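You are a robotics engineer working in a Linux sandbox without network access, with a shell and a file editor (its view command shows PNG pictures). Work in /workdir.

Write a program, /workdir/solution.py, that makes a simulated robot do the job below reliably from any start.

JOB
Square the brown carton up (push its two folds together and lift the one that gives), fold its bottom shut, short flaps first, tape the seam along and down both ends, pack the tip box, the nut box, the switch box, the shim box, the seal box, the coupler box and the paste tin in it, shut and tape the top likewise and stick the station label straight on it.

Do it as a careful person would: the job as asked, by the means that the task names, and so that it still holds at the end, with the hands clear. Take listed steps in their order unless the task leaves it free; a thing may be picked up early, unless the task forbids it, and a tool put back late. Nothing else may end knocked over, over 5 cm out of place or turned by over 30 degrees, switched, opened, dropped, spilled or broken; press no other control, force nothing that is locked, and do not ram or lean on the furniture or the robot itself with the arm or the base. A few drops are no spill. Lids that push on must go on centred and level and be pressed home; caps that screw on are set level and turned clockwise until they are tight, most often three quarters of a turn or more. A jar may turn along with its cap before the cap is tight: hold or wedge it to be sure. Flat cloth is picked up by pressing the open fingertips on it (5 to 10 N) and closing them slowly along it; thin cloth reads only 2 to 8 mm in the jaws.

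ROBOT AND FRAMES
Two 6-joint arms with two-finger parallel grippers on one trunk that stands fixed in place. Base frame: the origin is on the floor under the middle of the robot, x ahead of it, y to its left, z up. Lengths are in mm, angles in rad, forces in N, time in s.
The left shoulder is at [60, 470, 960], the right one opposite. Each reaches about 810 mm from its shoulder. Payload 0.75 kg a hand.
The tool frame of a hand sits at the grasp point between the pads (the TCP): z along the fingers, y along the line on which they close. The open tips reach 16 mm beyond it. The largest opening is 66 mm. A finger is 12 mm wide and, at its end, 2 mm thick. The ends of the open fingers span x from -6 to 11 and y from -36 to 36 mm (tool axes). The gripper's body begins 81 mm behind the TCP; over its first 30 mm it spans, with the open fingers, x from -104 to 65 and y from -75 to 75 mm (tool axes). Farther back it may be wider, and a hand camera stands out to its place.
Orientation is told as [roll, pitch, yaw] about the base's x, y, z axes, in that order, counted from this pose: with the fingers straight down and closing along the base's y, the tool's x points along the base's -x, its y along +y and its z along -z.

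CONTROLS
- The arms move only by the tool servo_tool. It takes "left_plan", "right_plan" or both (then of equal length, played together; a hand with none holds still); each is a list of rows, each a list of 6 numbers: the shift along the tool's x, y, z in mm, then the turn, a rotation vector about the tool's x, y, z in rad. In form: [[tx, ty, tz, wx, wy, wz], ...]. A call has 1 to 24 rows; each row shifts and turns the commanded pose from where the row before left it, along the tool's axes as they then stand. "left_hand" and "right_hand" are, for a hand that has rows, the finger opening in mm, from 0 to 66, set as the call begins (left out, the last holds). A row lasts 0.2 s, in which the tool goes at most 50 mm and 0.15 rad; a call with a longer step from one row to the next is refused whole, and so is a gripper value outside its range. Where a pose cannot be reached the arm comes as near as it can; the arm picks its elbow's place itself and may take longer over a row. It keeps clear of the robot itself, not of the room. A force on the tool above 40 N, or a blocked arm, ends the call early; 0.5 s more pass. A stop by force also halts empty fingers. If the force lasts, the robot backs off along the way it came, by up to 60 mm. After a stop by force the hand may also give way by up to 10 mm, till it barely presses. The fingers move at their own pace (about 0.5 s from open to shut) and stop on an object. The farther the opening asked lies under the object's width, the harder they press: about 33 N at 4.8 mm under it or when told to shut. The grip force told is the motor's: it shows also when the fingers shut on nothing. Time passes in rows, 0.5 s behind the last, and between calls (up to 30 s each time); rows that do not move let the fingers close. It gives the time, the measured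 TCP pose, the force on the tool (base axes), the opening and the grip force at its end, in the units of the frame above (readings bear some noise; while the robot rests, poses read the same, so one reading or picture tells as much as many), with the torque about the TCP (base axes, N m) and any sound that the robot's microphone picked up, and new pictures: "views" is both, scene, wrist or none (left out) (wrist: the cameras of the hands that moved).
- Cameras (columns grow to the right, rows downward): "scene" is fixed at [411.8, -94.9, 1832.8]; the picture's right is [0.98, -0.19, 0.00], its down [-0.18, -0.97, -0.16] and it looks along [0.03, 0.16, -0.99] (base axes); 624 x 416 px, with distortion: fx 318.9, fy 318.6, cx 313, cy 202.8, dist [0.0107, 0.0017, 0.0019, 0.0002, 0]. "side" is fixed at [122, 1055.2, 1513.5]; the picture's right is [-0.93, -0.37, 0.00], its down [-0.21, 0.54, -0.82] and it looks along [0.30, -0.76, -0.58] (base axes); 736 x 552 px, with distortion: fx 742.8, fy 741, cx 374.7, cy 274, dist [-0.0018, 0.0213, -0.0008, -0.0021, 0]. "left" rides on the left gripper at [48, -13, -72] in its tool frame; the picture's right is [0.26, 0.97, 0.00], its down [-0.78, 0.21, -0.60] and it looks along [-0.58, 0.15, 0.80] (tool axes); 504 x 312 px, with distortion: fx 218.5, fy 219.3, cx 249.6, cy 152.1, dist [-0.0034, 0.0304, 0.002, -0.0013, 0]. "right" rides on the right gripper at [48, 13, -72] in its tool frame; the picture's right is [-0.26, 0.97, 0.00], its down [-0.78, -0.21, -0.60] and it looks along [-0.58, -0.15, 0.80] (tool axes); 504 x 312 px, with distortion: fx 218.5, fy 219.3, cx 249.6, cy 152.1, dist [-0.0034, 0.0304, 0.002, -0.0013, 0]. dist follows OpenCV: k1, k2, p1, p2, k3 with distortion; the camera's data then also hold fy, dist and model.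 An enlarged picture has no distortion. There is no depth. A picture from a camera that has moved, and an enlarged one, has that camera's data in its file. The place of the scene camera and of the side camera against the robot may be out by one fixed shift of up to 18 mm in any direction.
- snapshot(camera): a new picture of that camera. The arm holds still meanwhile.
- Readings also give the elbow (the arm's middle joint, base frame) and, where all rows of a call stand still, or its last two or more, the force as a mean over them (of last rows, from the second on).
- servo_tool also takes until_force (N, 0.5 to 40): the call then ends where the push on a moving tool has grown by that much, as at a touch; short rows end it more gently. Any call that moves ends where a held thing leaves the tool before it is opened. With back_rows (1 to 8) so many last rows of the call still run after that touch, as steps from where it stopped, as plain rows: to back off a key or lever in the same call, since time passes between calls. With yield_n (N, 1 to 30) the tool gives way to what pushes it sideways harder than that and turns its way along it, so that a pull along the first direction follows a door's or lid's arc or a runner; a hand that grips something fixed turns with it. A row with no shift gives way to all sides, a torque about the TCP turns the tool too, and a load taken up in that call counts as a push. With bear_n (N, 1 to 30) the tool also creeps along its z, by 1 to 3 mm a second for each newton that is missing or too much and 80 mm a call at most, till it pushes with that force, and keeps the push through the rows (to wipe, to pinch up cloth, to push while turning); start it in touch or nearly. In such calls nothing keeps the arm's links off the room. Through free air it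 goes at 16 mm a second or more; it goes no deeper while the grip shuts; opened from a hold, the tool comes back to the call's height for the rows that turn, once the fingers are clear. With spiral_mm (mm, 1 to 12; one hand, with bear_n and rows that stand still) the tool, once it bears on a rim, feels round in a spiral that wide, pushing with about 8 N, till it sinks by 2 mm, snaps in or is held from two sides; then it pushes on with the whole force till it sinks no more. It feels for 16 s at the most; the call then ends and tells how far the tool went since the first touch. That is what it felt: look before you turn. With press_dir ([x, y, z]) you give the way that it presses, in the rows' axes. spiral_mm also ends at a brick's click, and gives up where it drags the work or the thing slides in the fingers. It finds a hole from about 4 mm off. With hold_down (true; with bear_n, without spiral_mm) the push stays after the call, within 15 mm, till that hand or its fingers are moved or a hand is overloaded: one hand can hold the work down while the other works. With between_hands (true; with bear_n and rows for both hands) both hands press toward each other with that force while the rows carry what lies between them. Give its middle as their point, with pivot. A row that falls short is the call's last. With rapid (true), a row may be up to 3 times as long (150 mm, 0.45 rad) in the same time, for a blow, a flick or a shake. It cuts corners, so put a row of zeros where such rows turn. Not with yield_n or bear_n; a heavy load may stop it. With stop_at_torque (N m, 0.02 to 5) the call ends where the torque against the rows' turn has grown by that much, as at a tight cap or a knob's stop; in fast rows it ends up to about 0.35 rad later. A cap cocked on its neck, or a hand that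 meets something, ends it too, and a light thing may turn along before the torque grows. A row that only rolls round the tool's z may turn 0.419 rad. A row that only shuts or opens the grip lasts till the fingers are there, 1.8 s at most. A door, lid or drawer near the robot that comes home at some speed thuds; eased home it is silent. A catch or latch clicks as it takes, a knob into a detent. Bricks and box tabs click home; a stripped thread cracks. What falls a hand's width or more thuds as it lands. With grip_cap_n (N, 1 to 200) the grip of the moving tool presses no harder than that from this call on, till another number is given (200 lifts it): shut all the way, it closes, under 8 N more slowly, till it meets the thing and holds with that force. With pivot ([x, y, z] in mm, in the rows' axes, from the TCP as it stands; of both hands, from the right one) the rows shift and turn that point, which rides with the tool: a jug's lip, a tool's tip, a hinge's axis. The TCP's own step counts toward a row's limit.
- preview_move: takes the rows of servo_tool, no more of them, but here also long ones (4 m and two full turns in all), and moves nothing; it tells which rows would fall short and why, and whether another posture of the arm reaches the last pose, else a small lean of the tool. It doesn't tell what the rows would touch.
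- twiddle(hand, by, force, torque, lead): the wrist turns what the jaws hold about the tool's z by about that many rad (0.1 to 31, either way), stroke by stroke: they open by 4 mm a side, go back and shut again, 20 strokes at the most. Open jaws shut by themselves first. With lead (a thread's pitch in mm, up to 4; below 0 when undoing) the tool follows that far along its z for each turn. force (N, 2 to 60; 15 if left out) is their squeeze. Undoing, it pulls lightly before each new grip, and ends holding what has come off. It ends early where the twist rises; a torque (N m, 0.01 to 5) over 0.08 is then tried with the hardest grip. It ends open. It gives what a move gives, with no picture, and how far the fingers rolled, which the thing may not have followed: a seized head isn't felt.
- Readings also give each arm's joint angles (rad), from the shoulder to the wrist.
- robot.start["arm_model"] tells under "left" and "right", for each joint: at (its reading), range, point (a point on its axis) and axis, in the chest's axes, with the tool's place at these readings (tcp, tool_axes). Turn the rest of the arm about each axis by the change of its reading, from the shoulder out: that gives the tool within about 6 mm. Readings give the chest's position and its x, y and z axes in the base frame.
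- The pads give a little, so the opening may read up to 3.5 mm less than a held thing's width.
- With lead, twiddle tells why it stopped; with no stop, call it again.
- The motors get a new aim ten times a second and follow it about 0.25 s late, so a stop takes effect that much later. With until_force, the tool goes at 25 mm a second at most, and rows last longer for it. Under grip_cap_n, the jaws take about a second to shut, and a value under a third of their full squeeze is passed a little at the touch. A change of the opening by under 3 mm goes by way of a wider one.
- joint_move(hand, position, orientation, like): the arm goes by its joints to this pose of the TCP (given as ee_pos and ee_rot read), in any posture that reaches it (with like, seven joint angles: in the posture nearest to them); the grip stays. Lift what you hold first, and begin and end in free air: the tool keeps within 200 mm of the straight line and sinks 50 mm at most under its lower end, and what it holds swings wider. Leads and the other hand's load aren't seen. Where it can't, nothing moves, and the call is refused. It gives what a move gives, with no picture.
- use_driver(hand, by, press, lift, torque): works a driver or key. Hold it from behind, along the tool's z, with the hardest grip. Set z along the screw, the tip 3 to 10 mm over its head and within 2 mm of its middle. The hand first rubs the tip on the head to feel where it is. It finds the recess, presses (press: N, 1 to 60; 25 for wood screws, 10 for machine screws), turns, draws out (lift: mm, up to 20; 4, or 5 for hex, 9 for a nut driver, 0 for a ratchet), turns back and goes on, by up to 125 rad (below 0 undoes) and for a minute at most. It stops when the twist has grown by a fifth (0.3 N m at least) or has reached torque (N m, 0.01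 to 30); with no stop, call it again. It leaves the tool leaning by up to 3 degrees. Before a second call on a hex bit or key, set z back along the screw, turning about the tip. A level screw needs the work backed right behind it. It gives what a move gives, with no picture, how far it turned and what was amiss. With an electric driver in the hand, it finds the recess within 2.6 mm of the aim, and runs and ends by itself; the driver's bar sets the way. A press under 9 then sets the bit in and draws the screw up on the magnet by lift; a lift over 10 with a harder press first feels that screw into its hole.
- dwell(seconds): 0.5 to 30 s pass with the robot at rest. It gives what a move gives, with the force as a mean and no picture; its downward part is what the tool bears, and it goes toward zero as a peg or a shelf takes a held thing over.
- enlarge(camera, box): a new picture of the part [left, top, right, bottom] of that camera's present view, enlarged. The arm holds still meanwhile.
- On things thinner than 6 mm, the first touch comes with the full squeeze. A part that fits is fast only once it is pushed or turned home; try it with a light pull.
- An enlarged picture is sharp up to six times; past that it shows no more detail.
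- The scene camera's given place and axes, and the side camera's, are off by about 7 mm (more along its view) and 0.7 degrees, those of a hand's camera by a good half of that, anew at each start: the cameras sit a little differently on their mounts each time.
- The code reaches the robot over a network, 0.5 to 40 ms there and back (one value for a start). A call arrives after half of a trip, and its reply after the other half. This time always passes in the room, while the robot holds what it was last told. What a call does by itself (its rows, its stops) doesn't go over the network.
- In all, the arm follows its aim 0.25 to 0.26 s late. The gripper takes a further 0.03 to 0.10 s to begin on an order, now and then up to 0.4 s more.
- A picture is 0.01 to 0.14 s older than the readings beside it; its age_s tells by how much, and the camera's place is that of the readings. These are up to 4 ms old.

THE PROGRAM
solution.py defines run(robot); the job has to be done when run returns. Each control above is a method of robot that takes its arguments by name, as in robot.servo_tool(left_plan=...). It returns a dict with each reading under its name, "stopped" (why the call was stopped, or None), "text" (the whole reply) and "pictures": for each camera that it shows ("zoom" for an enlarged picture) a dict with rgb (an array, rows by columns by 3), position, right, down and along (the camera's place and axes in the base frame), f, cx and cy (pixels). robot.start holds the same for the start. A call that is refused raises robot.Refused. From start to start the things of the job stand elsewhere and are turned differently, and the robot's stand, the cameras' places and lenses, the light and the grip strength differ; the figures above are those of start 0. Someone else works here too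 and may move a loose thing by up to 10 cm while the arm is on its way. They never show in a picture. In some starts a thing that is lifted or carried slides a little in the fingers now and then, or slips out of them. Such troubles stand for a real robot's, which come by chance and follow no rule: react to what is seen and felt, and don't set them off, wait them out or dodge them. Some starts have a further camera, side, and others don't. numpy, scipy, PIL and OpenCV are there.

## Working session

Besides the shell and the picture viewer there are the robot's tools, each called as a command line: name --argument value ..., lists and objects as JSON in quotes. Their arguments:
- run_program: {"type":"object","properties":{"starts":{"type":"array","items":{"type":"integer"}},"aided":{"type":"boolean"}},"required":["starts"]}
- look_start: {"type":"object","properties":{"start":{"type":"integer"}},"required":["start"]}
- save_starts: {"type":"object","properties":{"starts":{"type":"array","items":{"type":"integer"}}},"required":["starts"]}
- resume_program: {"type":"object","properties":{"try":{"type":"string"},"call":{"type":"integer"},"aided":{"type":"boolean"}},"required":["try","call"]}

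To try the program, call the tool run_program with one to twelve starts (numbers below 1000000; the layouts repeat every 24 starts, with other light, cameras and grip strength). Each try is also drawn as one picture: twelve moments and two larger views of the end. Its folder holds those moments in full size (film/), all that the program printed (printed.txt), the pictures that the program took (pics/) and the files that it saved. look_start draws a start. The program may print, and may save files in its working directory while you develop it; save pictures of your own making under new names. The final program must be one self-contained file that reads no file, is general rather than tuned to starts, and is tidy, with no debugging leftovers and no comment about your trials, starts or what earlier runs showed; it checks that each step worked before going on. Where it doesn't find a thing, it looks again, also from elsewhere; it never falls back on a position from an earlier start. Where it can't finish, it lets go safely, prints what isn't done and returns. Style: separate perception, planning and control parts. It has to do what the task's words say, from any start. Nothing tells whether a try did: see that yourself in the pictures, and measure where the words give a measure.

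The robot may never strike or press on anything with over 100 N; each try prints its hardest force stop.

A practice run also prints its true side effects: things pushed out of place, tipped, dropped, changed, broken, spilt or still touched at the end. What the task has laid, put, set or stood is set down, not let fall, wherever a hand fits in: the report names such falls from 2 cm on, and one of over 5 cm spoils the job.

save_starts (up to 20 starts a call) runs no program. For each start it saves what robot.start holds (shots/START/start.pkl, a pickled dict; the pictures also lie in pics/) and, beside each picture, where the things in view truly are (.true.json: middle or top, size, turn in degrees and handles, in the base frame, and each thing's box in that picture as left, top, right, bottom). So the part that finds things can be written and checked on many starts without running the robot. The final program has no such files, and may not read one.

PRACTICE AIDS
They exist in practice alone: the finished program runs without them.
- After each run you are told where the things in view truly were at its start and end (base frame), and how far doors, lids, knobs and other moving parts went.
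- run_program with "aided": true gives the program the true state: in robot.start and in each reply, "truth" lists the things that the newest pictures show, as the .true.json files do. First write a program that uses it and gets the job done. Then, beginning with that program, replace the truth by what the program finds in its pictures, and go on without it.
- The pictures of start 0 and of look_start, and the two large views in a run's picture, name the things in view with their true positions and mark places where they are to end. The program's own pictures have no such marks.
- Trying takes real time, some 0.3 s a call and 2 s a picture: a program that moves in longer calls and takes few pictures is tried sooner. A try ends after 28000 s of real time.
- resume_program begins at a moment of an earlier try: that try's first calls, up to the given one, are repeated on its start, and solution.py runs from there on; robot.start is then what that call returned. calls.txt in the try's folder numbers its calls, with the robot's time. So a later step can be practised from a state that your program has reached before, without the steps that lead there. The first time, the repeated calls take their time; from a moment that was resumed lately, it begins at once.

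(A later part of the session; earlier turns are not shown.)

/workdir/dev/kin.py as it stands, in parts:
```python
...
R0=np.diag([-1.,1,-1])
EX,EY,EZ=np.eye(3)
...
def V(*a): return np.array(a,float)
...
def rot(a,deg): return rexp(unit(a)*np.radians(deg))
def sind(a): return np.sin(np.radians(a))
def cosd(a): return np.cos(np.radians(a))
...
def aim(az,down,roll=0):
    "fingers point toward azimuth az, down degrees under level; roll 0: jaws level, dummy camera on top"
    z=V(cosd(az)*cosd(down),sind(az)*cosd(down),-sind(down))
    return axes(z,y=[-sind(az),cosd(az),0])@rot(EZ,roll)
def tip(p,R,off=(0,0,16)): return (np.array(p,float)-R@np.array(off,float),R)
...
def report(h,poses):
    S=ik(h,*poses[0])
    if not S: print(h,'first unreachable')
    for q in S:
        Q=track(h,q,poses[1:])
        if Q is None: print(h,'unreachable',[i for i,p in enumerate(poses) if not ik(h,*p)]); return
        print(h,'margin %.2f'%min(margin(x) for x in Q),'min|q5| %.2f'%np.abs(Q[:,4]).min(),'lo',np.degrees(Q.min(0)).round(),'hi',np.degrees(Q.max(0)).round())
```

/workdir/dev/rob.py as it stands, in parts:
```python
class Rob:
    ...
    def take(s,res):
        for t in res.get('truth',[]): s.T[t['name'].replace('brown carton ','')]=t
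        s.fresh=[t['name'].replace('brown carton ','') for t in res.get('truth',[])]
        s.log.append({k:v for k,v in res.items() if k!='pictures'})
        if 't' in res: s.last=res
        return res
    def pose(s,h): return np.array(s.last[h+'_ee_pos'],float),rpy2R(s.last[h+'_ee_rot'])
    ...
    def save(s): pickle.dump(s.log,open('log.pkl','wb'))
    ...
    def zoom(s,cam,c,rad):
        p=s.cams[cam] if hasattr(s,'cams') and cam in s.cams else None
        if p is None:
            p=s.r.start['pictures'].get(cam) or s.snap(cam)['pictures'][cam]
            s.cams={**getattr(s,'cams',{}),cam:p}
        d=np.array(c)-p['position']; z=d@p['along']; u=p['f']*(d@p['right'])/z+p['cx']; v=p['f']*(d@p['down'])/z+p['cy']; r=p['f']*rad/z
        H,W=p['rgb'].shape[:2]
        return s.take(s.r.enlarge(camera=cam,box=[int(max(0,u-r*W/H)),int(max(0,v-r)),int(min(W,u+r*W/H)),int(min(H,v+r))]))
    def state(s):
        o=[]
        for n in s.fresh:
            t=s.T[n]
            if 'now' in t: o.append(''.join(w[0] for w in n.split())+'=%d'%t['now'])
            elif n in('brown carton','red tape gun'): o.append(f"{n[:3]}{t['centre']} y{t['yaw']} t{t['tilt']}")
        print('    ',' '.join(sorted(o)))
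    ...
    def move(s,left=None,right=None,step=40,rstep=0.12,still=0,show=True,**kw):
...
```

View /workdir/tmp/a.png

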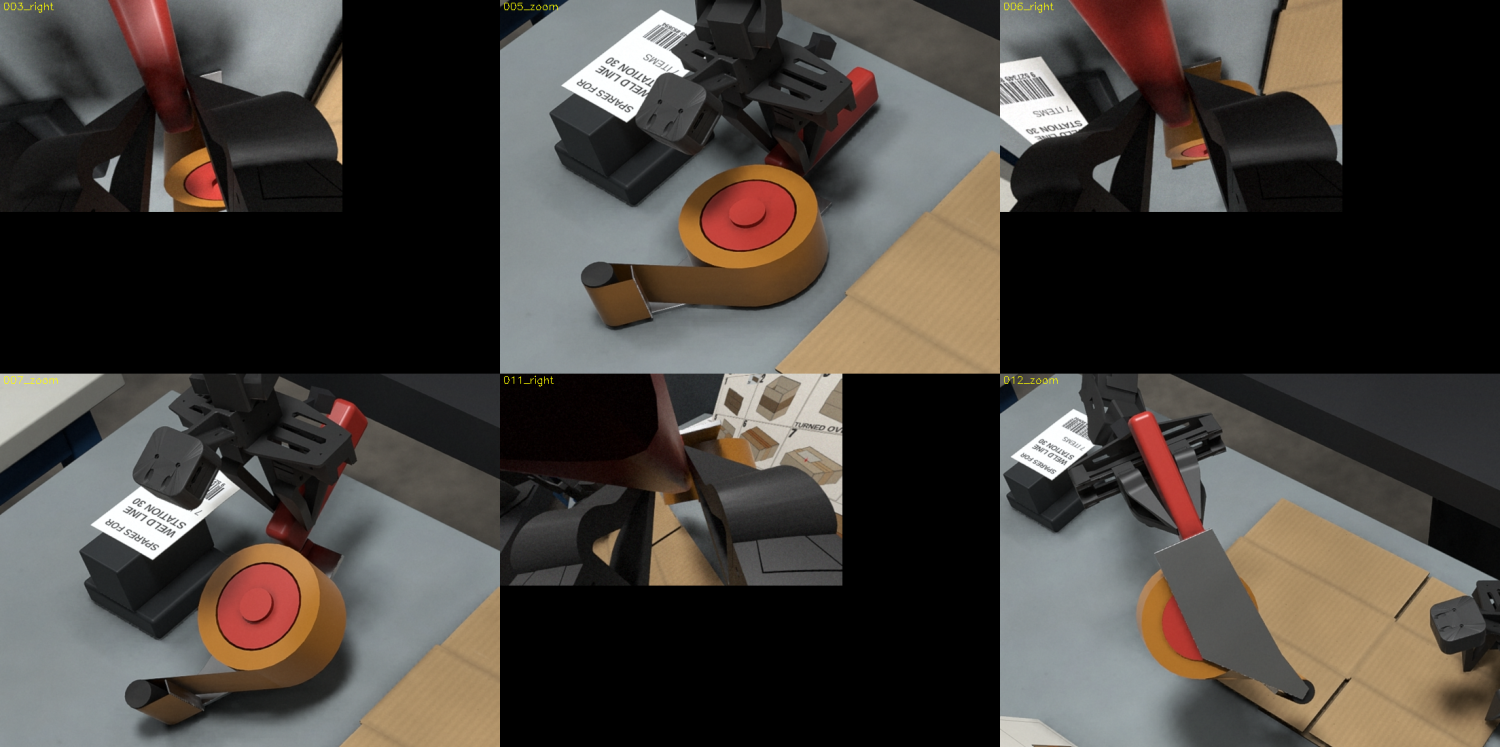

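```bash
cd /workdir; cat > dev/e6.py <<'E'
def gunR(az,phi):
    a=V(cosd(az),sind(az),0); t=np.cross(EZ,a)
    x=-EZ*cosd(phi)+t*sind(phi)
    return np.column_stack([x,np.cross(-a,x),-a])
AZ=70
T=V(-sind(AZ),cosd(AZ),0)
def inhand(r):
    g=r.T['red tape gun']; p,R=r.pose('right')
    c=R.T@(np.array(g['centre'])-p); d=R.T@(np.array(g['centre'])-g['handles'][0])
    piv=np.degrees(np.arctan2(d[2],-d[0])); tw=np.degrees(np.arcsin(d[1]/np.linalg.norm(d)))-10.4
    G=R0@rot(EY,piv)@rot(EZ,tw); P=c+G@V(142.2,-50.3,0)
    print('     piv %.0f twist %.0f'%(piv,tw),'roller',p+R@P,'foot',g['foot_top_z'][0],'tilt',g['tilt'],'Tq',r.last['right_ft_torque'])
    return P,G
def run(robot):
    r=Rob(robot)
    r.zoom('side',[460,-60,900],200)
    Pt,Gt=inhand(r)
    def g2t(s,z,phi):
        R=gunR(AZ,phi)@Gt.T; return (V(510,-110,z)+T*s-R@Pt,R)
    report('right',[g2t(0,800,0),g2t(100,770,-40),g2t(100,770,60)])
    r.move(right=g2t(0,810,0)); inhand(r)
    for z in (785,778,771,765): r.move(right=g2t(0,z,0),step=5); inhand(r)
    r.zoom('side',[480,-90,800],100)
    for s in (20,50,100): r.move(right=g2t(s,765,0),step=5); inhand(r)
    r.zoom('side',[460,-90,800],100); r.state()
    r.move(right=g2t(100,800,0),step=5); inhand(r)
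    r.move(right=g2t(130,800,0),step=5); inhand(r)
    r.zoom('side',[440,-80,800],100); r.state()
    for f in (20,35,50):
        r.move(right=g2t(130,800,f),step=5); inhand(r)
        r.zoom('side',[420,-80,800],100); r.state()
    r.move(right=g2t(150,800,50),step=5); inhand(r)
    r.zoom('side',[420,-80,800],100); r.state()
    r.save()
E
./mk e6.py; tail -3 runs/009_start12/calls.txt
```

```text
8 13.6 s joint_move
9 14.9 s servo_tool
10 15.0 s enlarge
```

resume_program --try "runs/009_start12" --call 9 --aided true

```text
start 12: the program ran to its end; ended at 42 s after 23 calls; force stops 0; side effects: spares left is still touched; spares gun is still touched; picture: runs/010_start12/film.png
truly, at the start (base frame, mm): brown carton middle [413.0, 105.0, 742.0], turned -90.0 degrees; tip box middle [298.0, 305.0, 756.0], turned -87.0 degrees; brown carton inside top [368.0, 105.0, 828.0], turned -90.0 degrees; nut box middle [298.0, 410.0, 758.0], turned -94.0 degrees; switch box middle [378.0, 305.0, 754.0], turned -92.0 degrees; shim box middle [378.0, 410.0, 751.0], turned -85.0 degrees; seal box middle [458.0, 305.0, 755.0], turned -88.0 degrees; coupler box middle [458.0, 410.0, 755.0], turned -93.0 degrees; paste tin middle [538.0, 330.0, 757.0], turned -90.0 degrees; station label middle [403.0, -445.0, 815.0], turned -90.0 degrees; brown carton back bottom flap middle [319.0, -65.0, 752.0], turned to 0.0 degrees (shut 90.0, open 0.0); brown carton back wall middle [413.0, -65.0, 752.0], turned to 178.0 degrees (shut 90.0, open 0.0); brown carton front bottom flap middle [319.0, 105.0, 742.0], turned to 0.0 degrees (shut 90.0, open 0.0); brown carton left bottom flap middle [323.0, 140.0, 749.0], turned to 0.0 degrees (shut 90.0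, open 0.0); brown carton left wall middle [413.0, 140.0, 749.0], turned to 2.0 degrees (shut 90.0, open 0.0); brown carton left top flap middle [503.0, 140.0, 749.0], turned to 0.0 degrees (shut 90.0, open 0.0)
truly, at the end (base frame, mm): brown carton middle [414.0, 104.0, 742.0], turned -90.0 degrees; tip box middle [298.0, 305.0, 756.0], turned -87.0 degrees; brown carton inside top [369.0, 104.0, 828.0], turned -90.0 degrees; nut box middle [298.0, 410.0, 758.0], turned -94.0 degrees; switch box middle [378.0, 305.0, 754.0], turned -92.0 degrees; shim box middle [378.0, 410.0, 751.0], turned -85.0 degrees; seal box middle [458.0, 305.0, 755.0], turned -88.0 degrees; coupler box middle [458.0, 410.0, 755.0], turned -93.0 degrees; paste tin middle [538.0, 330.0, 757.0], turned -90.0 degrees; station label middle [403.0, -445.0, 815.0], turned -90.0 degrees; brown carton left wall middle [414.0, 139.0, 749.0], turned to 2.0 degrees (shut 90.0, open 0.0); red tape gun middle [498.0, -103.0, 839.0], turned 159.0 degrees; brown carton left bottom flap middle [324.0, 139.0, 748.0], turned to 0.0 degrees (shut 90.0, open 0.0); brown carton left top flap middle [504.0, 139.0, 749.0], turned to 0.0 degrees (shut 90.0, open 0.0); brown carton front bottom flap middle [320.0, 104.0, 742.0], turned to 0.0 degrees (shut 90.0, open 0.0); brown carton front top flap middle [508.0, 104.0, 742.0], turned to 0.0 degrees (shut 90.0, open 0.0)
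truly, parts that move: brown carton back bottom flap turns from 90 (shut) to 0 (open) degrees: 0 at the start, 0 to 0 on the way, 0 at the end; brown carton back wall turns from 90 (shut) to 0 (open) degrees: 178 at the start, 178 to 178 on the way, 178 at the end; brown carton front bottom flap turns from 90 (shut) to 0 (open) degrees: 0 at the start, 0 to 0 on the way, 0 at the end; brown carton left bottom flap turns from 90 (shut) to 0 (open) degrees: 0 at the start, 0 to 0 on the way, 0 at the end; brown carton left wall turns from 90 (shut) to 0 (open) degrees: 2 at the start, 2 to 2 on the way, 2 at the end; brown carton left top flap turns from 90 (shut) to 0 (open) degrees: 0 at the start, 0 to 0 on the way, 0 at the end; brown carton front top flap turns from 90 (shut) to 0 (open) degrees: 0 at the start, 0 to 0 on the way, 0 at the end
 502.9 -103.8  774. ] foot 760.0 tilt 91 Tq [-0.13, 0.25, 0.16]
t=21.7 r tip [ 537.6 -112.3  948.5] err [-1.3 -0.7  1.7] F [0.4, -1.3, -0.2] g 21.8 22.8 
     piv 45 twist -1 roller [ 503.9 -105.2  767.8] foot 754.0 tilt 91 Tq [-0.09, 0.25, 0.23]
t=23.1 r tip [ 523.5 -105.8  944.6] err [ 3.3 -1.2 -2.2] F [10.5, 2.7, 1.8] g 21.8 23.3 
     piv 45 twist -1 roller [487.8 -95.7 764.5] foot 749.0 tilt 91 Tq [-0.08, 0.44, 0.26]
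t=25.0 r tip [495.9 -95.2 944.5] err [ 3.9 -0.8 -2.3] F [9.9, 4.8, 1.4] g 21.8 23.4 
     piv 45 twist -1 roller [460.9 -85.5 764.5] foot 749.0 tilt 91 Tq [-0.04, 0.36, 0.19]
t=27.6 r tip [448.1 -76.  944.8] err [ 3.1  1.3 -2. ] F [8.3, 4.8, 0.5] g 21.8 22.4 
     piv 45 twist -1 roller [412.8 -68.2 764.3] foot 749.0 tilt 91 Tq [0.04, 0.42, 0.15]
     bro[414.0, 104.0, 742.0] y-90.0 t0 fbf=0 ftf=0 lbf=0 ltf=0 lw=2 red[463.0, -89.0, 905.0] y122.0 t91
t=29.6 r tip [442.1 -78.1 961.9] err [ -2.5  -0.5 -19.5] F [1.4, 1.9, -10.0] g 21.8 22.8 
     piv 45 twist -1 roller [402.6 -72.5 783.2] foot 766.0 tilt 89 Tq [0.11, -0.1, -0.18]
t=31.5 r tip [416.1 -66.7 967.2] err [ -0.4   0.6 -14.3] F [9.8, 6.3, -5.8] g 21.8 22.9 
     piv 45 twist -1 roller [377.9 -60.7 787.6] foot 772.0 tilt 90 Tq [-0.08, 0.33, 0.15]
     bro[414.0, 104.0, 742.0] y-90.0 t0 fbf=0 ftf=0 lbf=0 ltf=0 lw=2 red[430.0, -79.0, 928.0] y163.0 t90
t=34.9 r tip [470.6 -89.7 960.1] err [-3.  -1.8 -1.1] F [-10.0, -4.6, -4.3] g 21.8 22.4 
     piv 46 twist -1 roller [381.9 -59.9 802.5] foot 752.0 tilt 91 Tq [-0.11, -0.25, -0.18]
     bro[414.0, 104.0, 742.0] y-90.0 t0 fbf=0 ftf=0 lbf=0 ltf=0 lw=2 red[472.0, -96.0, 918.0] y157.0 t91
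t=37.7 r tip [ 507.9 -101.7  931. ] err [-2.1 -0.6 -1.8] F [-11.2, -4.1, -2.6] g 21.8 22.4 
     piv 46 twist -0 roller [384.7 -60.3 801.9] foot 728.0 tilt 91 Tq [-0.19, -0.3, -0.15]
     bro[414.0, 104.0, 742.0] y-90.0 t0 fbf=0 ftf=0 lbf=0 ltf=0 lw=2 red[499.0, -104.0, 890.0] y158.0 t91
t=40.5 r tip [ 538.  -110.3  892.7] err [-0.2  1.1 -2.7] F [-14.2, -3.8, -1.8] g 21.8 22.8 
     piv 46 twist -0 roller [387.8 -59.1 799.8] foot 708.0 tilt 91 Tq [-0.25, -0.39, -0.14]
     bro[414.0, 104.0, 742.0] y-90.0 t0 fbf=0 ftf=0 lbf=0 ltf=0 lw=2 red[519.0, -109.0, 856.0] y158.0 t91
t=42.1 r tip [ 518.8 -104.5  875.4] err [ -0.5   0.1 -20.1] F [16.8, 5.1, -10.1] g 21.8 22.9 
     piv 46 twist -1 roller [364.3 -53.2 790. ] foot 694.0 tilt 90 Tq [-0.17, -0.07, 0.26]
     bro[414.0, 104.0, 742.0] y-90.0 t0 fbf=0 ftf=0 lbf=0 ltf=0 lw=2 red[498.0, -103.0, 839.0] y159.0 t90
```

```bash
cd /workdir; ./sh '*zoom' 4; head -c 1500 $(ls -dt runs/* | head -1)/printed.txt
```

```text
22:39
runs/010_start12
     piv 44 twist 1 roller [558.9  56.8 864.7] foot 834.0 tilt 132 Tq [-0.1, 0.09, 0.18]
right unreachable [2]
t=17.2 r tip [ 537.1 -112.8  982.8] err [-1.8 -1.2 -8.9] F [-8.5, -4.4, -7.1] g 21.8 22.7 
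     piv 46 twist -0 roller [ 503.1 -103.2  803. ] foot 788.0 tilt 91 Tq [0.09, -0.1, -0.16]
t=18.8 r tip [ 538.3 -111.9  968.1] err [-0.6 -0.3  1.4] F [1.1, 0.6, 1.2] g 21.8 23.1 
     piv 46 twist -0 roller [ 506.4 -102.7  787.5] foot 774.0 tilt 91 Tq [-0.17, 0.24, 0.19]
t=19.8 r tip [ 538.8 -111.8  961. ] err [-0.1 -0.2  1.2] F [1.4, 0.1, -1.1] g 21.8 22.6 
     piv 46 twist -1 roller [ 505.2 -102.6  780.9] foot 766.0 tilt 91 Tq [-0.12, 0.26, 0.21]
t=20.7 r tip [ 537.  -112.7  954.3] err [-1.9 -1.1  1.6] F [1.8, -0.1, 0.1] g 21.8 22.8 
     piv 46 twist -1 roller [ 502.9 -103.8  774. ] foot 760.0 tilt 91 Tq [-0.13, 0.25, 0.16]
t=21.7 r tip [ 537.6 -112.3  948.5] err [-1.3 -0.7  1.7] F [0.4, -1.3, -0.2] g 21.8 22.8 
     piv 45 twist -1 roller [ 503.9 -105.2  767.8] foot 754.0 tilt 91 Tq [-0.09, 0.25, 0.23]
t=23.1 r tip [ 523.5 -105.8  944.6] err [ 3.3 -1.2 -2.2] F [10.5, 2.7, 1.8] g 21.8 23.3 
     piv 45 twist -1 roller [487.8 -95.7 764.5] foot 749.0 tilt 91 Tq [-0.08, 0.44, 0.26]
t=25.0 r tip [495.9 -95.2 944.5] err [ 3.9 -0.8 -2.3] F [9.9, 4.8, 1.4] g 21.8 23.4 
     piv 45 twist -1 roller [460.9 -85.5 764.5] foot 749.0 tilt 91 Tq [-0.04, 0.36, 0.19]
t=27.6 r tip [448.1 -76.  944.8] err [ 3.1  1.3 -2. ] F [8.3, 4.8, 0.5] g 21.8 22.4 
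     piv 45 twist -1 roller [412.8 -68
```

View /workdir/tmp/a.png

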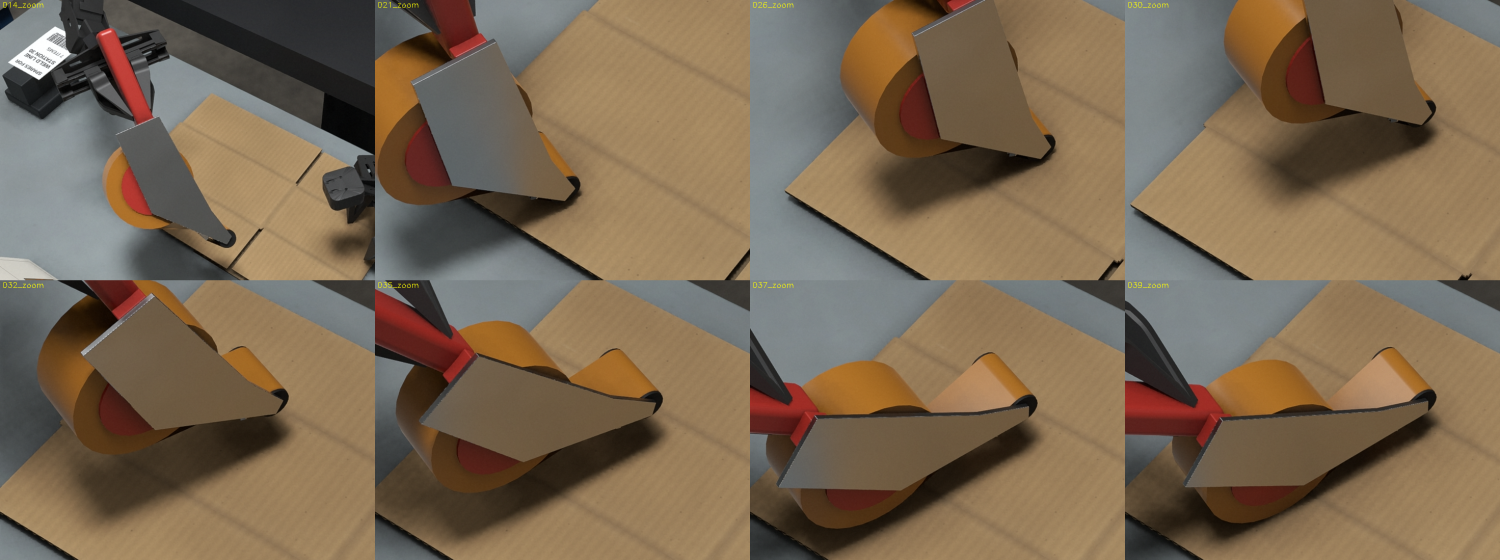

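```bash
cd /workdir; python3 - <<'E'
s=open('dev/e6.py').read()
i=s.index("    report(")
s=s[:i]+'''    r.move(right=g2t(0,810,0),show=False)
    for z in (765,757,750): r.move(right=g2t(0,z,0),step=5); inhand(r)
    for s in (20,60): r.move(right=g2t(s,752,0),step=5); inhand(r)
    r.move(right=g2t(100,752,-20),step=5); inhand(r)
    r.zoom('side',[460,-90,780],80)
    r.move(right=g2t(100,810,-20),step=5); inhand(r)
    r.move(right=g2t(130,810,-20),step=5); inhand(r)
    r.zoom('side',[440,-80,780],80)
    for f in (0,15,30):
        r.move(right=g2t(130,810,f),step=5); inhand(r)
        r.zoom('side',[420,-80,780],80)
    r.move(right=g2t(130,850,30),step=5); inhand(r)
    r.zoom('side',[420,-80,780],80)
    r.move(right=g2t(130,900,0),step=5); inhand(r)
    r.zoom('side',[420,-80,800],120); r.state()
    r.save()
'''
open('dev/e6.py','w').write(s)
E
./mk e6.py
```

```text
(no output)
```

resume_program --try "runs/009_start12" --call 9 --aided true

```text
start 12: the program ran to its end; ended at 53 s after 24 calls; force stops 0; side effects: spares left is still touched; spares gun is still touched; picture: runs/011_start12/film.png
truly, at the start (base frame, mm): brown carton middle [413.0, 105.0, 742.0], turned -90.0 degrees; tip box middle [298.0, 305.0, 756.0], turned -87.0 degrees; brown carton inside top [368.0, 105.0, 828.0], turned -90.0 degrees; nut box middle [298.0, 410.0, 758.0], turned -94.0 degrees; switch box middle [378.0, 305.0, 754.0], turned -92.0 degrees; shim box middle [378.0, 410.0, 751.0], turned -85.0 degrees; seal box middle [458.0, 305.0, 755.0], turned -88.0 degrees; coupler box middle [458.0, 410.0, 755.0], turned -93.0 degrees; paste tin middle [538.0, 330.0, 757.0], turned -90.0 degrees; station label middle [403.0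, -445.0, 815.0], turned -90.0 degrees; brown carton back bottom flap middle [319.0, -65.0, 752.0], turned to 0.0 degrees (shut 90.0, open 0.0); brown carton back wall middle [413.0, -65.0, 752.0], turned to 178.0 degrees (shut 90.0, open 0.0); brown carton front bottom flap middle [319.0, 105.0, 742.0], turned to 0.0 degrees (shut 90.0, open 0.0); brown carton left bottom flap middle [323.0, 140.0, 749.0], turned to 0.0 degrees (shut 90.0, open 0.0); brown carton left wall middle [413.0, 140.0, 749.0], turned to 2.0 degrees (shut 90.0, open 0.0); brown carton left top flap middle [503.0, 140.0, 749.0], turned to 0.0 degrees (shut 90.0, open 0.0)
truly, at the end (base frame, mm): brown carton middle [414.0, 104.0, 742.0], turned -90.0 degrees; tip box middle [298.0, 305.0, 756.0], turned -87.0 degrees; brown carton inside top [369.0, 104.0, 828.0], turned -90.0 degrees; nut box middle [298.0, 410.0, 758.0], turned -94.0 degrees; switch box middle [378.0, 305.0, 754.0], turned -92.0 degrees; shim box middle [378.0, 410.0, 751.0], turned -85.0 degrees; seal box middle [458.0, 305.0, 755.0], turned -88.0 degrees; coupler box middle [458.0, 410.0, 755.0], turned -93.0 degrees; paste tin middle [538.0, 330.0, 757.0], turned -90.0 degrees; station label middle [403.0, -445.0, 815.0], turned -90.0 degrees; brown carton left wall middle [414.0, 139.0, 749.0], turned to 2.0 degrees (shut 90.0, open 0.0); red tape gun middle [429.0, -80.0, 1028.0], turned -147.0 degrees; brown carton left bottom flap middle [324.0, 139.0, 748.0], turned to 0.0 degrees (shut 90.0, open 0.0); brown carton left top flap middle [504.0, 139.0, 749.0], turned to 0.0 degrees (shut 90.0, open 0.0); brown carton front bottom flap middle [320.0, 104.0, 742.0], turned to 0.1 degrees (shut 90.0, open 0.0);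 brown carton front top flap middle [508.0, 104.0, 742.0], turned to 0.0 degrees (shut 90.0, open 0.0)
truly, parts that move: brown carton back bottom flap turns from 90 (shut) to 0 (open) degrees: 0 at the start, 0 to 0 on the way, 0 at the end; brown carton back wall turns from 90 (shut) to 0 (open) degrees: 178 at the start, 178 to 178 on the way, 178 at the end; brown carton front bottom flap turns from 90 (shut) to 0 (open) degrees: 0 at the start, 0 to 0.1 on the way, 0.1 at the end; brown carton left bottom flap turns from 90 (shut) to 0 (open) degrees: 0 at the start, 0 to 0 on the way, 0 at the end; brown carton left wall turns from 90 (shut) to 0 (open) degrees: 2 at the start, 2 to 2 on the way, 2 at the end; brown carton left top flap turns from 90 (shut) to 0 (open) degrees: 0 at the start, 0 to 0 on the way, 0 at the end; brown carton front top flap turns from 90 (shut) to 0 (open) degrees: -0 at the start, -0 to -0 on the way, 0 at the end
st 1 roller [558.9  56.8 864.7] foot 834.0 tilt 132 Tq [-0.1, 0.09, 0.18]
t=19.4 r tip [ 537.7 -111.9  948.6] err [-1.3 -0.4  1.8] F [-0.1, 0.2, -0.6] g 21.8 22.9 
     piv 45 twist -1 roller [ 504.  -102.5  768. ] foot 754.0 tilt 92 Tq [-0.11, 0.22, 0.19]
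t=20.3 r tip [ 539.3 -110.4  945.2] err [0.2 1.  6.2] F [1.2, 0.5, 4.1] g 21.8 23.0 
     piv 45 twist -0 roller [507.8 -99.1 764.8] foot 750.0 tilt 92 Tq [-0.17, 0.37, 0.2]
t=21.3 r tip [ 541.3 -111.2  944.5] err [ 2.   0.1 12.4] F [5.5, 1.0, 6.7] g 21.8 23.3 
     piv 44 twist -1 roller [506.1 -99.4 764.8] foot 748.0 tilt 92 Tq [-0.07, 0.43, 0.19]
t=22.8 r tip [ 528.3 -106.2  944.5] err [ 7.8 -1.8 10.4] F [8.6, 3.0, 8.0] g 21.8 21.9 
     piv 44 twist -1 roller [493.2 -95.6 764.5] foot 748.0 tilt 92 Tq [0.1, 0.43, 0.21]
t=25.0 r tip [490.3 -91.  944.6] err [ 7.4 -0.2 10.5] F [7.6, 2.8, 7.4] g 21.8 22.4 
     piv 44 twist -1 roller [455.2 -80.8 764.5] foot 748.0 tilt 92 Tq [0.01, 0.48, 0.23]
t=30.2 r tip [391.2 -53.3 944.1] err [ 5.9  2.  11.4] F [5.0, 4.7, 5.1] g 21.8 22.6 
     piv 43 twist -0 roller [425.4 -73.4 764.3] foot 749.0 tilt 91 Tq [-0.15, -0.34, -0.02]
t=33.2 r tip [381.4 -59.3 970.3] err [ -3.4  -3.5 -19.6] F [1.2, 2.2, -10.3] g 21.8 22.8 
     piv 43 twist -1 roller [400.4 -83.7 789.4] foot 773.0 tilt 87 Tq [0.23, -0.01, 0.02]
t=35.2 r tip [356.8 -44.8 977.6] err [  0.1   0.7 -12.5] F [6.4, 8.5, -6.3] g 21.8 22.9 
     piv 43 twist -1 roller [377.  -66.8 796.3] foot 781.0 tilt 88 Tq [0.32, 0.1, 0.06]
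t=38.6 r tip [411.9 -70.  988.5] err [-4.9 -2.9 -3.2] F [-8.6, -5.2, -5.0] g 21.8 22.3 
     piv 43 twist -1 roller [375.5 -69.9 808.6] foot 795.0 tilt 89 Tq [0.01, -0.18, -0.13]
t=41.4 r tip [456.9 -84.8 975.6] err [-3.1 -1.8 -2.7] F [-9.1, -4.8, -5.0] g 21.8 23.1 
     piv 43 twist -0 roller [380.4 -68.7 809.9] foot 769.0 tilt 89 Tq [0.05, -0.12, -0.14]
t=44.3 r tip [495.8 -98.1 950.5] err [-2.9 -1.1 -2.9] F [-11.8, -4.3, -4.1] g 21.8 22.1 
     piv 44 twist -0 roller [381.8 -68.3 810.2] foot 744.0 tilt 89 Tq [-0.19, -0.3, -0.16]
t=46.5 r tip [497.2 -97.4 970.5] err [ -1.2  -0.3 -22.9] F [4.2, 2.0, -9.2] g 21.8 23.4 
     piv 44 twist -0 roller [378.4 -66.6 835.2] foot 765.0 tilt 88 Tq [0.06, -0.19, -0.21]
t=53.0 r tip [ 416.4  -66.  1066.1] err [ -0.1   1.3 -15.4] F [8.4, 6.5, -3.5] g 21.8 22.2 
     piv 43 twist -1 roller [375.5 -67.4 887.5] foot 872.0 tilt 88 Tq [0.06, 0.12, -0.02]
     bro[414.0, 104.0, 742.0] y-90.0 t0 fbf=0 ftf=0 lbf=0 ltf=0 lw=2 red[429.0, -80.0, 1028.0] y-147.0 t88
```

```bash
cd /workdir; ./sh '*zoom' 4
```

```text
22:41
runs/011_start12
```

View /workdir/tmp/a.png

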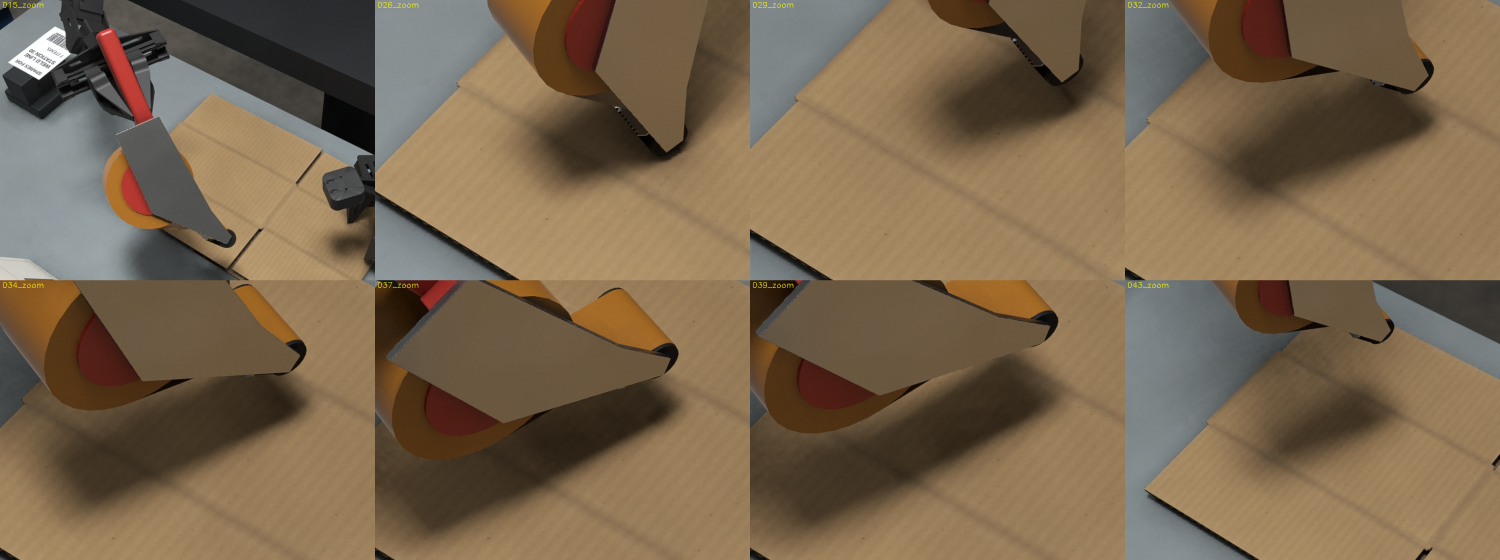

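```bash
cd /workdir; python3 - <<'E'
s=open('dev/e6.py').read()
i=s.index("    def g2t(")
s=s[:i]+'''    def g2t(x,y,z,az,phi):
        R=gunR(az,phi)@Gt.T; return (V(x,y,z)-R@Pt,R)
    RL=aim(-30,70)
    r.move(left=[tip([400,190,790],RL),tip([510,205,790],RL),tip([510,205,738],RL)],step=15,show=False)
    r.move(right=g2t(500,-110,820,70,-45),show=False)
    r.move(right=g2t(500,-110,750,70,-45),step=5); inhand(r)
    r.move(right=g2t(440,-88,750,70,-45),step=5); inhand(r)
    r.zoom('side',[460,-90,780],80)
    r.move(right=[g2t(440,-88,830,70,-45),g2t(470,140,830,90,-35)],step=20,show=False)
    r.move(right=g2t(470,140,748,90,-35),step=5); inhand(r)
    r.move(right=g2t(360,140,748,90,-35),step=5); inhand(r)
    r.zoom('scene',[400,140,760],100)
    r.move(right=[g2t(360,140,830,90,-35),g2t(295,-170,830,0,-35)],step=20,show=False)
    r.move(right=g2t(295,-170,750,0,-35),step=5); inhand(r)
    r.move(right=g2t(295,-100,750,0,-35),step=5); inhand(r)
    r.move(right=g2t(295,-50,738,0,0),step=5); inhand(r)
    r.move(right=g2t(295,0,738,0,25),step=5); inhand(r)
    r.zoom('side',[300,-80,780],100)
    r.move(right=g2t(295,-50,850,0,0),step=10); inhand(r)
    r.zoom('side',[400,0,760],180)
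    r.save()
'''
open('dev/e7.py','w').write(s)
E
./mk e7.py
```

```text
(no output)
```

resume_program --try "runs/009_start12" --call 9 --aided true

```text
start 12: the program ran to its end; ended at 60 s after 22 calls; force stops 0; side effects: spares left top is still touched; spares gun is still touched; picture: runs/012_start12/film.png
truly, at the start (base frame, mm): brown carton middle [413.0, 105.0, 742.0], turned -90.0 degrees; tip box middle [298.0, 305.0, 756.0], turned -87.0 degrees; brown carton inside top [368.0, 105.0, 828.0], turned -90.0 degrees; nut box middle [298.0, 410.0, 758.0], turned -94.0 degrees; switch box middle [378.0, 305.0, 754.0], turned -92.0 degrees; shim box middle [378.0, 410.0, 751.0], turned -85.0 degrees; seal box middle [458.0, 305.0, 755.0], turned -88.0 degrees; coupler box middle [458.0, 410.0, 755.0], turned -93.0 degrees; paste tin middle [538.0, 330.0, 757.0], turned -90.0 degrees; station label middle [403.0, -445.0, 815.0], turned -90.0 degrees; brown carton back bottom flap middle [319.0, -65.0, 752.0], turned to 0.0 degrees (shut 90.0, open 0.0); brown carton back wall middle [413.0, -65.0, 752.0], turned to 178.0 degrees (shut 90.0, open 0.0); brown carton front bottom flap middle [319.0, 105.0, 742.0], turned to 0.0 degrees (shut 90.0, open 0.0); brown carton left bottom flap middle [323.0, 140.0, 749.0], turned to 0.0 degrees (shut 90.0, open 0.0); brown carton left wall middle [413.0, 140.0, 749.0], turned to 2.0 degrees (shut 90.0, open 0.0); brown carton left top flap middle [503.0, 140.0, 749.0], turned to 0.0 degrees (shut 90.0, open 0.0)
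truly, at the end (base frame, mm): brown carton middle [425.0, 97.0, 742.0], turned -91.0 degrees; tip box middle [298.0, 305.0, 756.0], turned -87.0 degrees; brown carton inside top [381.0, 98.0, 829.0], turned -91.0 degrees; nut box middle [298.0, 410.0, 758.0], turned -94.0 degrees; switch box middle [378.0, 305.0, 754.0], turned -92.0 degrees; shim box middle [378.0, 410.0, 751.0], turned -85.0 degrees; seal box middle [458.0, 305.0, 755.0], turned -88.0 degrees; coupler box middle [458.0, 410.0, 755.0], turned -93.0 degrees; paste tin middle [538.0, 330.0, 757.0], turned -90.0 degrees; station label middle [403.0, -445.0, 815.0], turned -90.0 degrees; brown carton left top flap middle [516.0, 131.0, 748.0], turned to 0.2 degrees (shut 90.0, open 0.0); red tape gun middle [283.0, -100.0, 990.0], turned 164.0 degrees; brown carton front top flap middle [519.0, 95.0, 742.0], turned to 0.1 degrees (shut 90.0, open 0.0); brown carton left wall middle [426.0, 132.0, 748.0], turned to 2.0 degrees (shut 90.0, open 0.0); brown carton left bottom flap middle [336.0, 134.0, 748.0], turned to 0.2 degrees (shut 90.0, open 0.0); brown carton front bottom flap middle [331.0, 99.0, 742.0], turned to 0.0 degrees (shut 90.0, open 0.0)
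truly, parts that move: brown carton back bottom flap turns from 90 (shut) to 0 (open) degrees: 0 at the start, 0 to 0.6 on the way, 0.6 at the end; brown carton back wall turns from 90 (shut) to 0 (open) degrees: 178 at the start, 178 to 178 on the way, 178 at the end; brown carton front bottom flap turns from 90 (shut) to 0 (open) degrees: 0 at the start, 0 to 0 on the way, 0 at the end; brown carton left bottom flap turns from 90 (shut) to 0 (open) degrees: 0 at the start, 0 to 0.2 on the way, 0.2 at the end; brown carton left wall turns from 90 (shut) to 0 (open) degrees: 2 at the start, 2 to 2 on the way, 2 at the end; brown carton left top flap turns from 90 (shut) to 0 (open) degrees: 0 at the start, 0 to 0.2 on the way, 0.2 at the end; brown carton front top flap turns from 90 (shut) to 0 (open) degrees: -0 at the start, -0 to 0.1 on the way, 0.1 at the end
2.5 ['right hand out of reach, approached as far as the arm can: row 2 (row 2: joint 4 at its end (1 is at the shoulder); short by 6.0 mm and 0.035 rad)']
     piv 43 twist -1 roller [507.4 -68.9 783.4] foot 763.0 tilt 101 Tq [-0.12, 0.46, -0.06]
WARNING right path infeasible (array([ 46.6,  12.5, 115.3, 175.2,  11.5, -97.7]), array([ 68. ,  16.8, 121.7, 244.8,  30.8, -31.5]))
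t=22.5 r tip [435.1 -66.7 955.4] err [0. 0. 0.] F [7.0, 8.0, -9.0] g 21.8 22.3 ['right hand out of reach, approached as far as the arm can: row 2 (row 2: joint 4 at its end (1 is at the shoulder); short by 6.0 mm and 0.017 rad)']
     piv 43 twist -1 roller [504.  -72.7 780. ] foot 760.0 tilt 100 Tq [0.01, 0.3, -0.07]
WARNING right path infeasible (array([  46.6,    6.4,   62.1,  173.7,   10.6, -221.1]), array([ 68. ,  36.7, 118. , 357.7,  27.6, -30.8]))
WARNING right path infeasible (array([  47. ,   12.3,   69.5,  176.2,    1.5, -219.1]), array([ 62.3,  41.5, 115.9, 355.8,  14.1, -33.3]))
t=29.4 r tip [408.2  45.7 944.5] err [0. 0. 0.] F [-3.7, -7.9, -3.0] g 21.8 22.9 ['right hand out of reach, approached as far as the arm can: row 1 (row 1: joint 4 at its end (1 is at the shoulder); short by 6.0 mm and 0.017 rad)']
     piv 43 twist -1 roller [480.8  38.5 770.9] foot 752.0 tilt 95 Tq [0.02, 0.19, 0.06]
WARNING right path infeasible (array([ 56. ,  24.6,  83.8, 108.9, -13.3, -36.4]), array([ 74. ,  33.8,  96.2, 175.4,   0. ,  30.5]))
t=38.6 r tip [285.9 149.7 924.7] err [ 7.2  1.  11.4] F [-0.4, -8.5, 3.9] g 21.9 22.6 
     piv 42 twist 1 roller [379.  133.4 762.1] foot 745.0 tilt 89 Tq [0.01, -0.49, 0.14]
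t=46.8 r tip [308.2 -83.6 931.4] err [ 4.2  4.5 16.2] F [-0.3, 2.4, 10.1] g 22.0 23.4 
     piv 42 twist 3 roller [ 296.5 -176.8  764.6] foot 747.0 tilt 90 Tq [-0.8, 0.0, -0.34]
t=50.2 r tip [309.8 -19.1 924. ] err [ 6.  -0.8  8.8] F [-1.3, -12.9, 4.8] g 22.9 23.3 
     piv 42 twist 6 roller [ 295.7 -123.5  764.6] foot 747.0 tilt 90 Tq [-0.5, -0.04, 0.17]
t=53.5 r tip [314.5 -71.2 947.2] err [10.2  6.  26.5] F [0.4, 3.6, 23.0] g 28.9 23.2 
     piv 40 twist 19 roller [ 308.1 -117.   764.2] foot 747.0 tilt 84 Tq [-1.49, -0.06, -0.23]
t=55.9 r tip [308.7 -98.2 891.5] err [5.  3.7 0.2] F [1.0, 5.8, -2.5] g 23.1 23.7 
     piv 30 twist -7 roller [259.7  22.4 765.6] foot 689.0 tilt 77 Tq [0.23, -0.17, -0.22]
t=59.5 r tip [ 302.2  -78.5 1030. ] err [-1.5 -1.1 -2. ] F [-1.8, -8.6, -6.4] g 21.8 23.3 
     piv 33 twist -2 roller [258.5 -42.  852. ] foot 830.0 tilt 80 Tq [0.2, -0.14, 0.2]
```

```bash
cd /workdir; ./sh '*zoom' 3
```

```text
22:43
runs/012_start12
```

View /workdir/tmp/a.png

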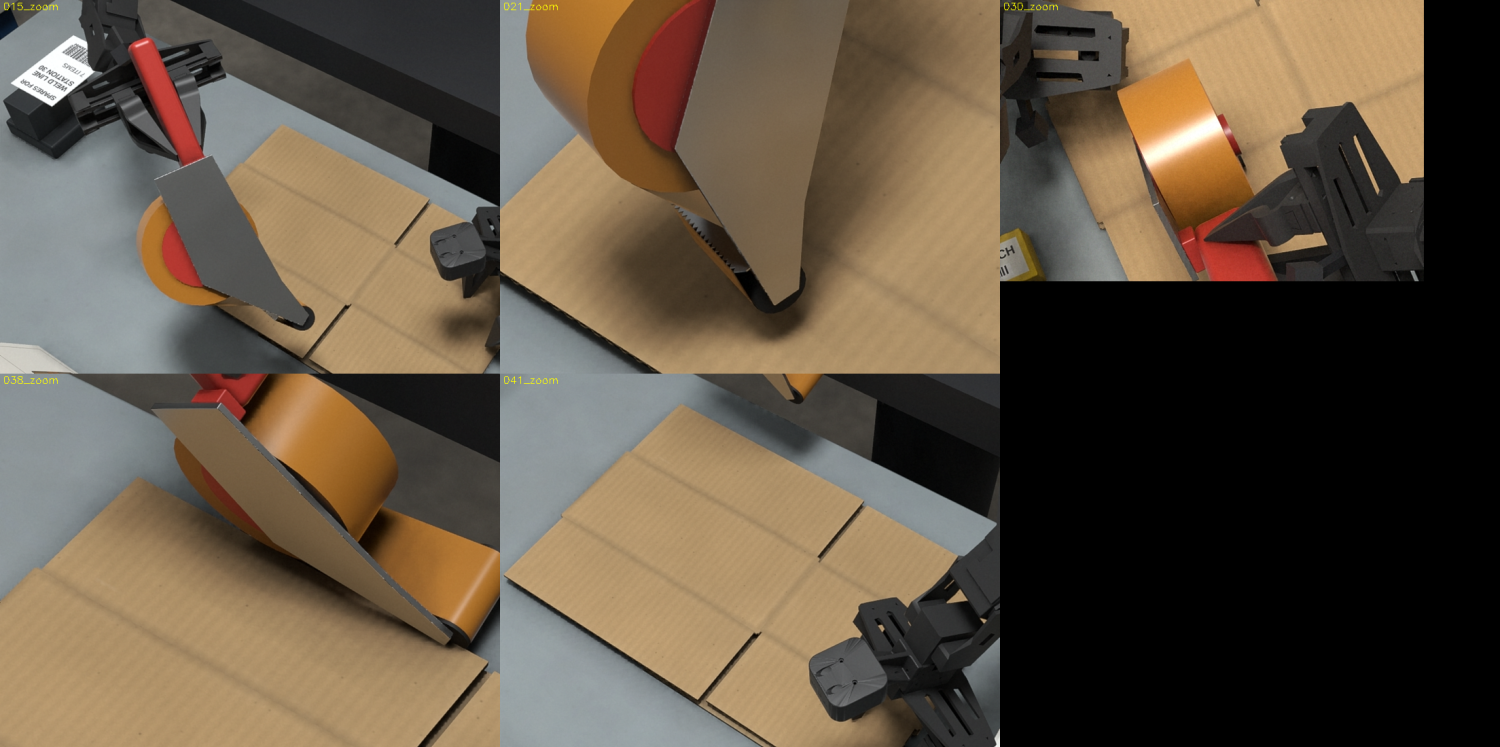

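```bash
cd /workdir
cat > dev/e8.py <<'E'
def hinge(r):
    c=r.T['brown carton']['centre']; return V(c[0],c[1]-120,743)
def run(robot):
    r=Rob(robot)
    def geo(a,yl,lean):
        H=V(405,yl-240,742)
        return tip(H+V(0,252,2),aim(90,90+lean)),tip(H+V(0,-cosd(a),sind(a))*158+V(0,-sind(a),-cosd(a))*5,aim(80,26))
    G=[geo(*w) for w in [(64,228,17),(70,170,20),(80,120,30),(88,100,40),(98,100,42)]]
    r.move(left=[g[0] for g in G],right=[g[1] for g in G],step=10,right_hand=50)
    r.zoom('side',[413,0,820],220); r.state()
    r.move(left=[tip([405,150,790],aim(90,132)),tip([405,170,950],aim(90,132)),tip([405,60,950],aim(90,132))],step=15); r.state()
    r.move(left=tip([405,60,912],aim(90,132)),step=10); r.state()
    r.move(right=tip([405,-260,950],aim(80,26))); r.state()
    r.zoom('side',[413,0,820],220); r.state()
    a0=r.T['left wall']['now']
    def top(a,dz=0): return tip(V(405,60+170*(cosd(a0)-cosd(a)),745+170*sind(a)+dz),aim(90,132))
    for amax in (115,130,145,160):
        a=r.T['left wall']['now']
        r.move(left=top(a,15),show=False)
        r.move(left=[top(b,-5) for b in np.linspace(a,amax,8)],step=10); r.state()
        r.move(left=[top(b,5) for b in np.linspace(amax,95,6)]+[top(90,30)],step=10,still=5,show=False); r.state()
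        r.zoom('side',[413,0,820],220); r.state()
    r.take(robot.dwell(seconds=10)); r.state()
    r.save()
E
./mk e8.py
```

```text
(no output)
```

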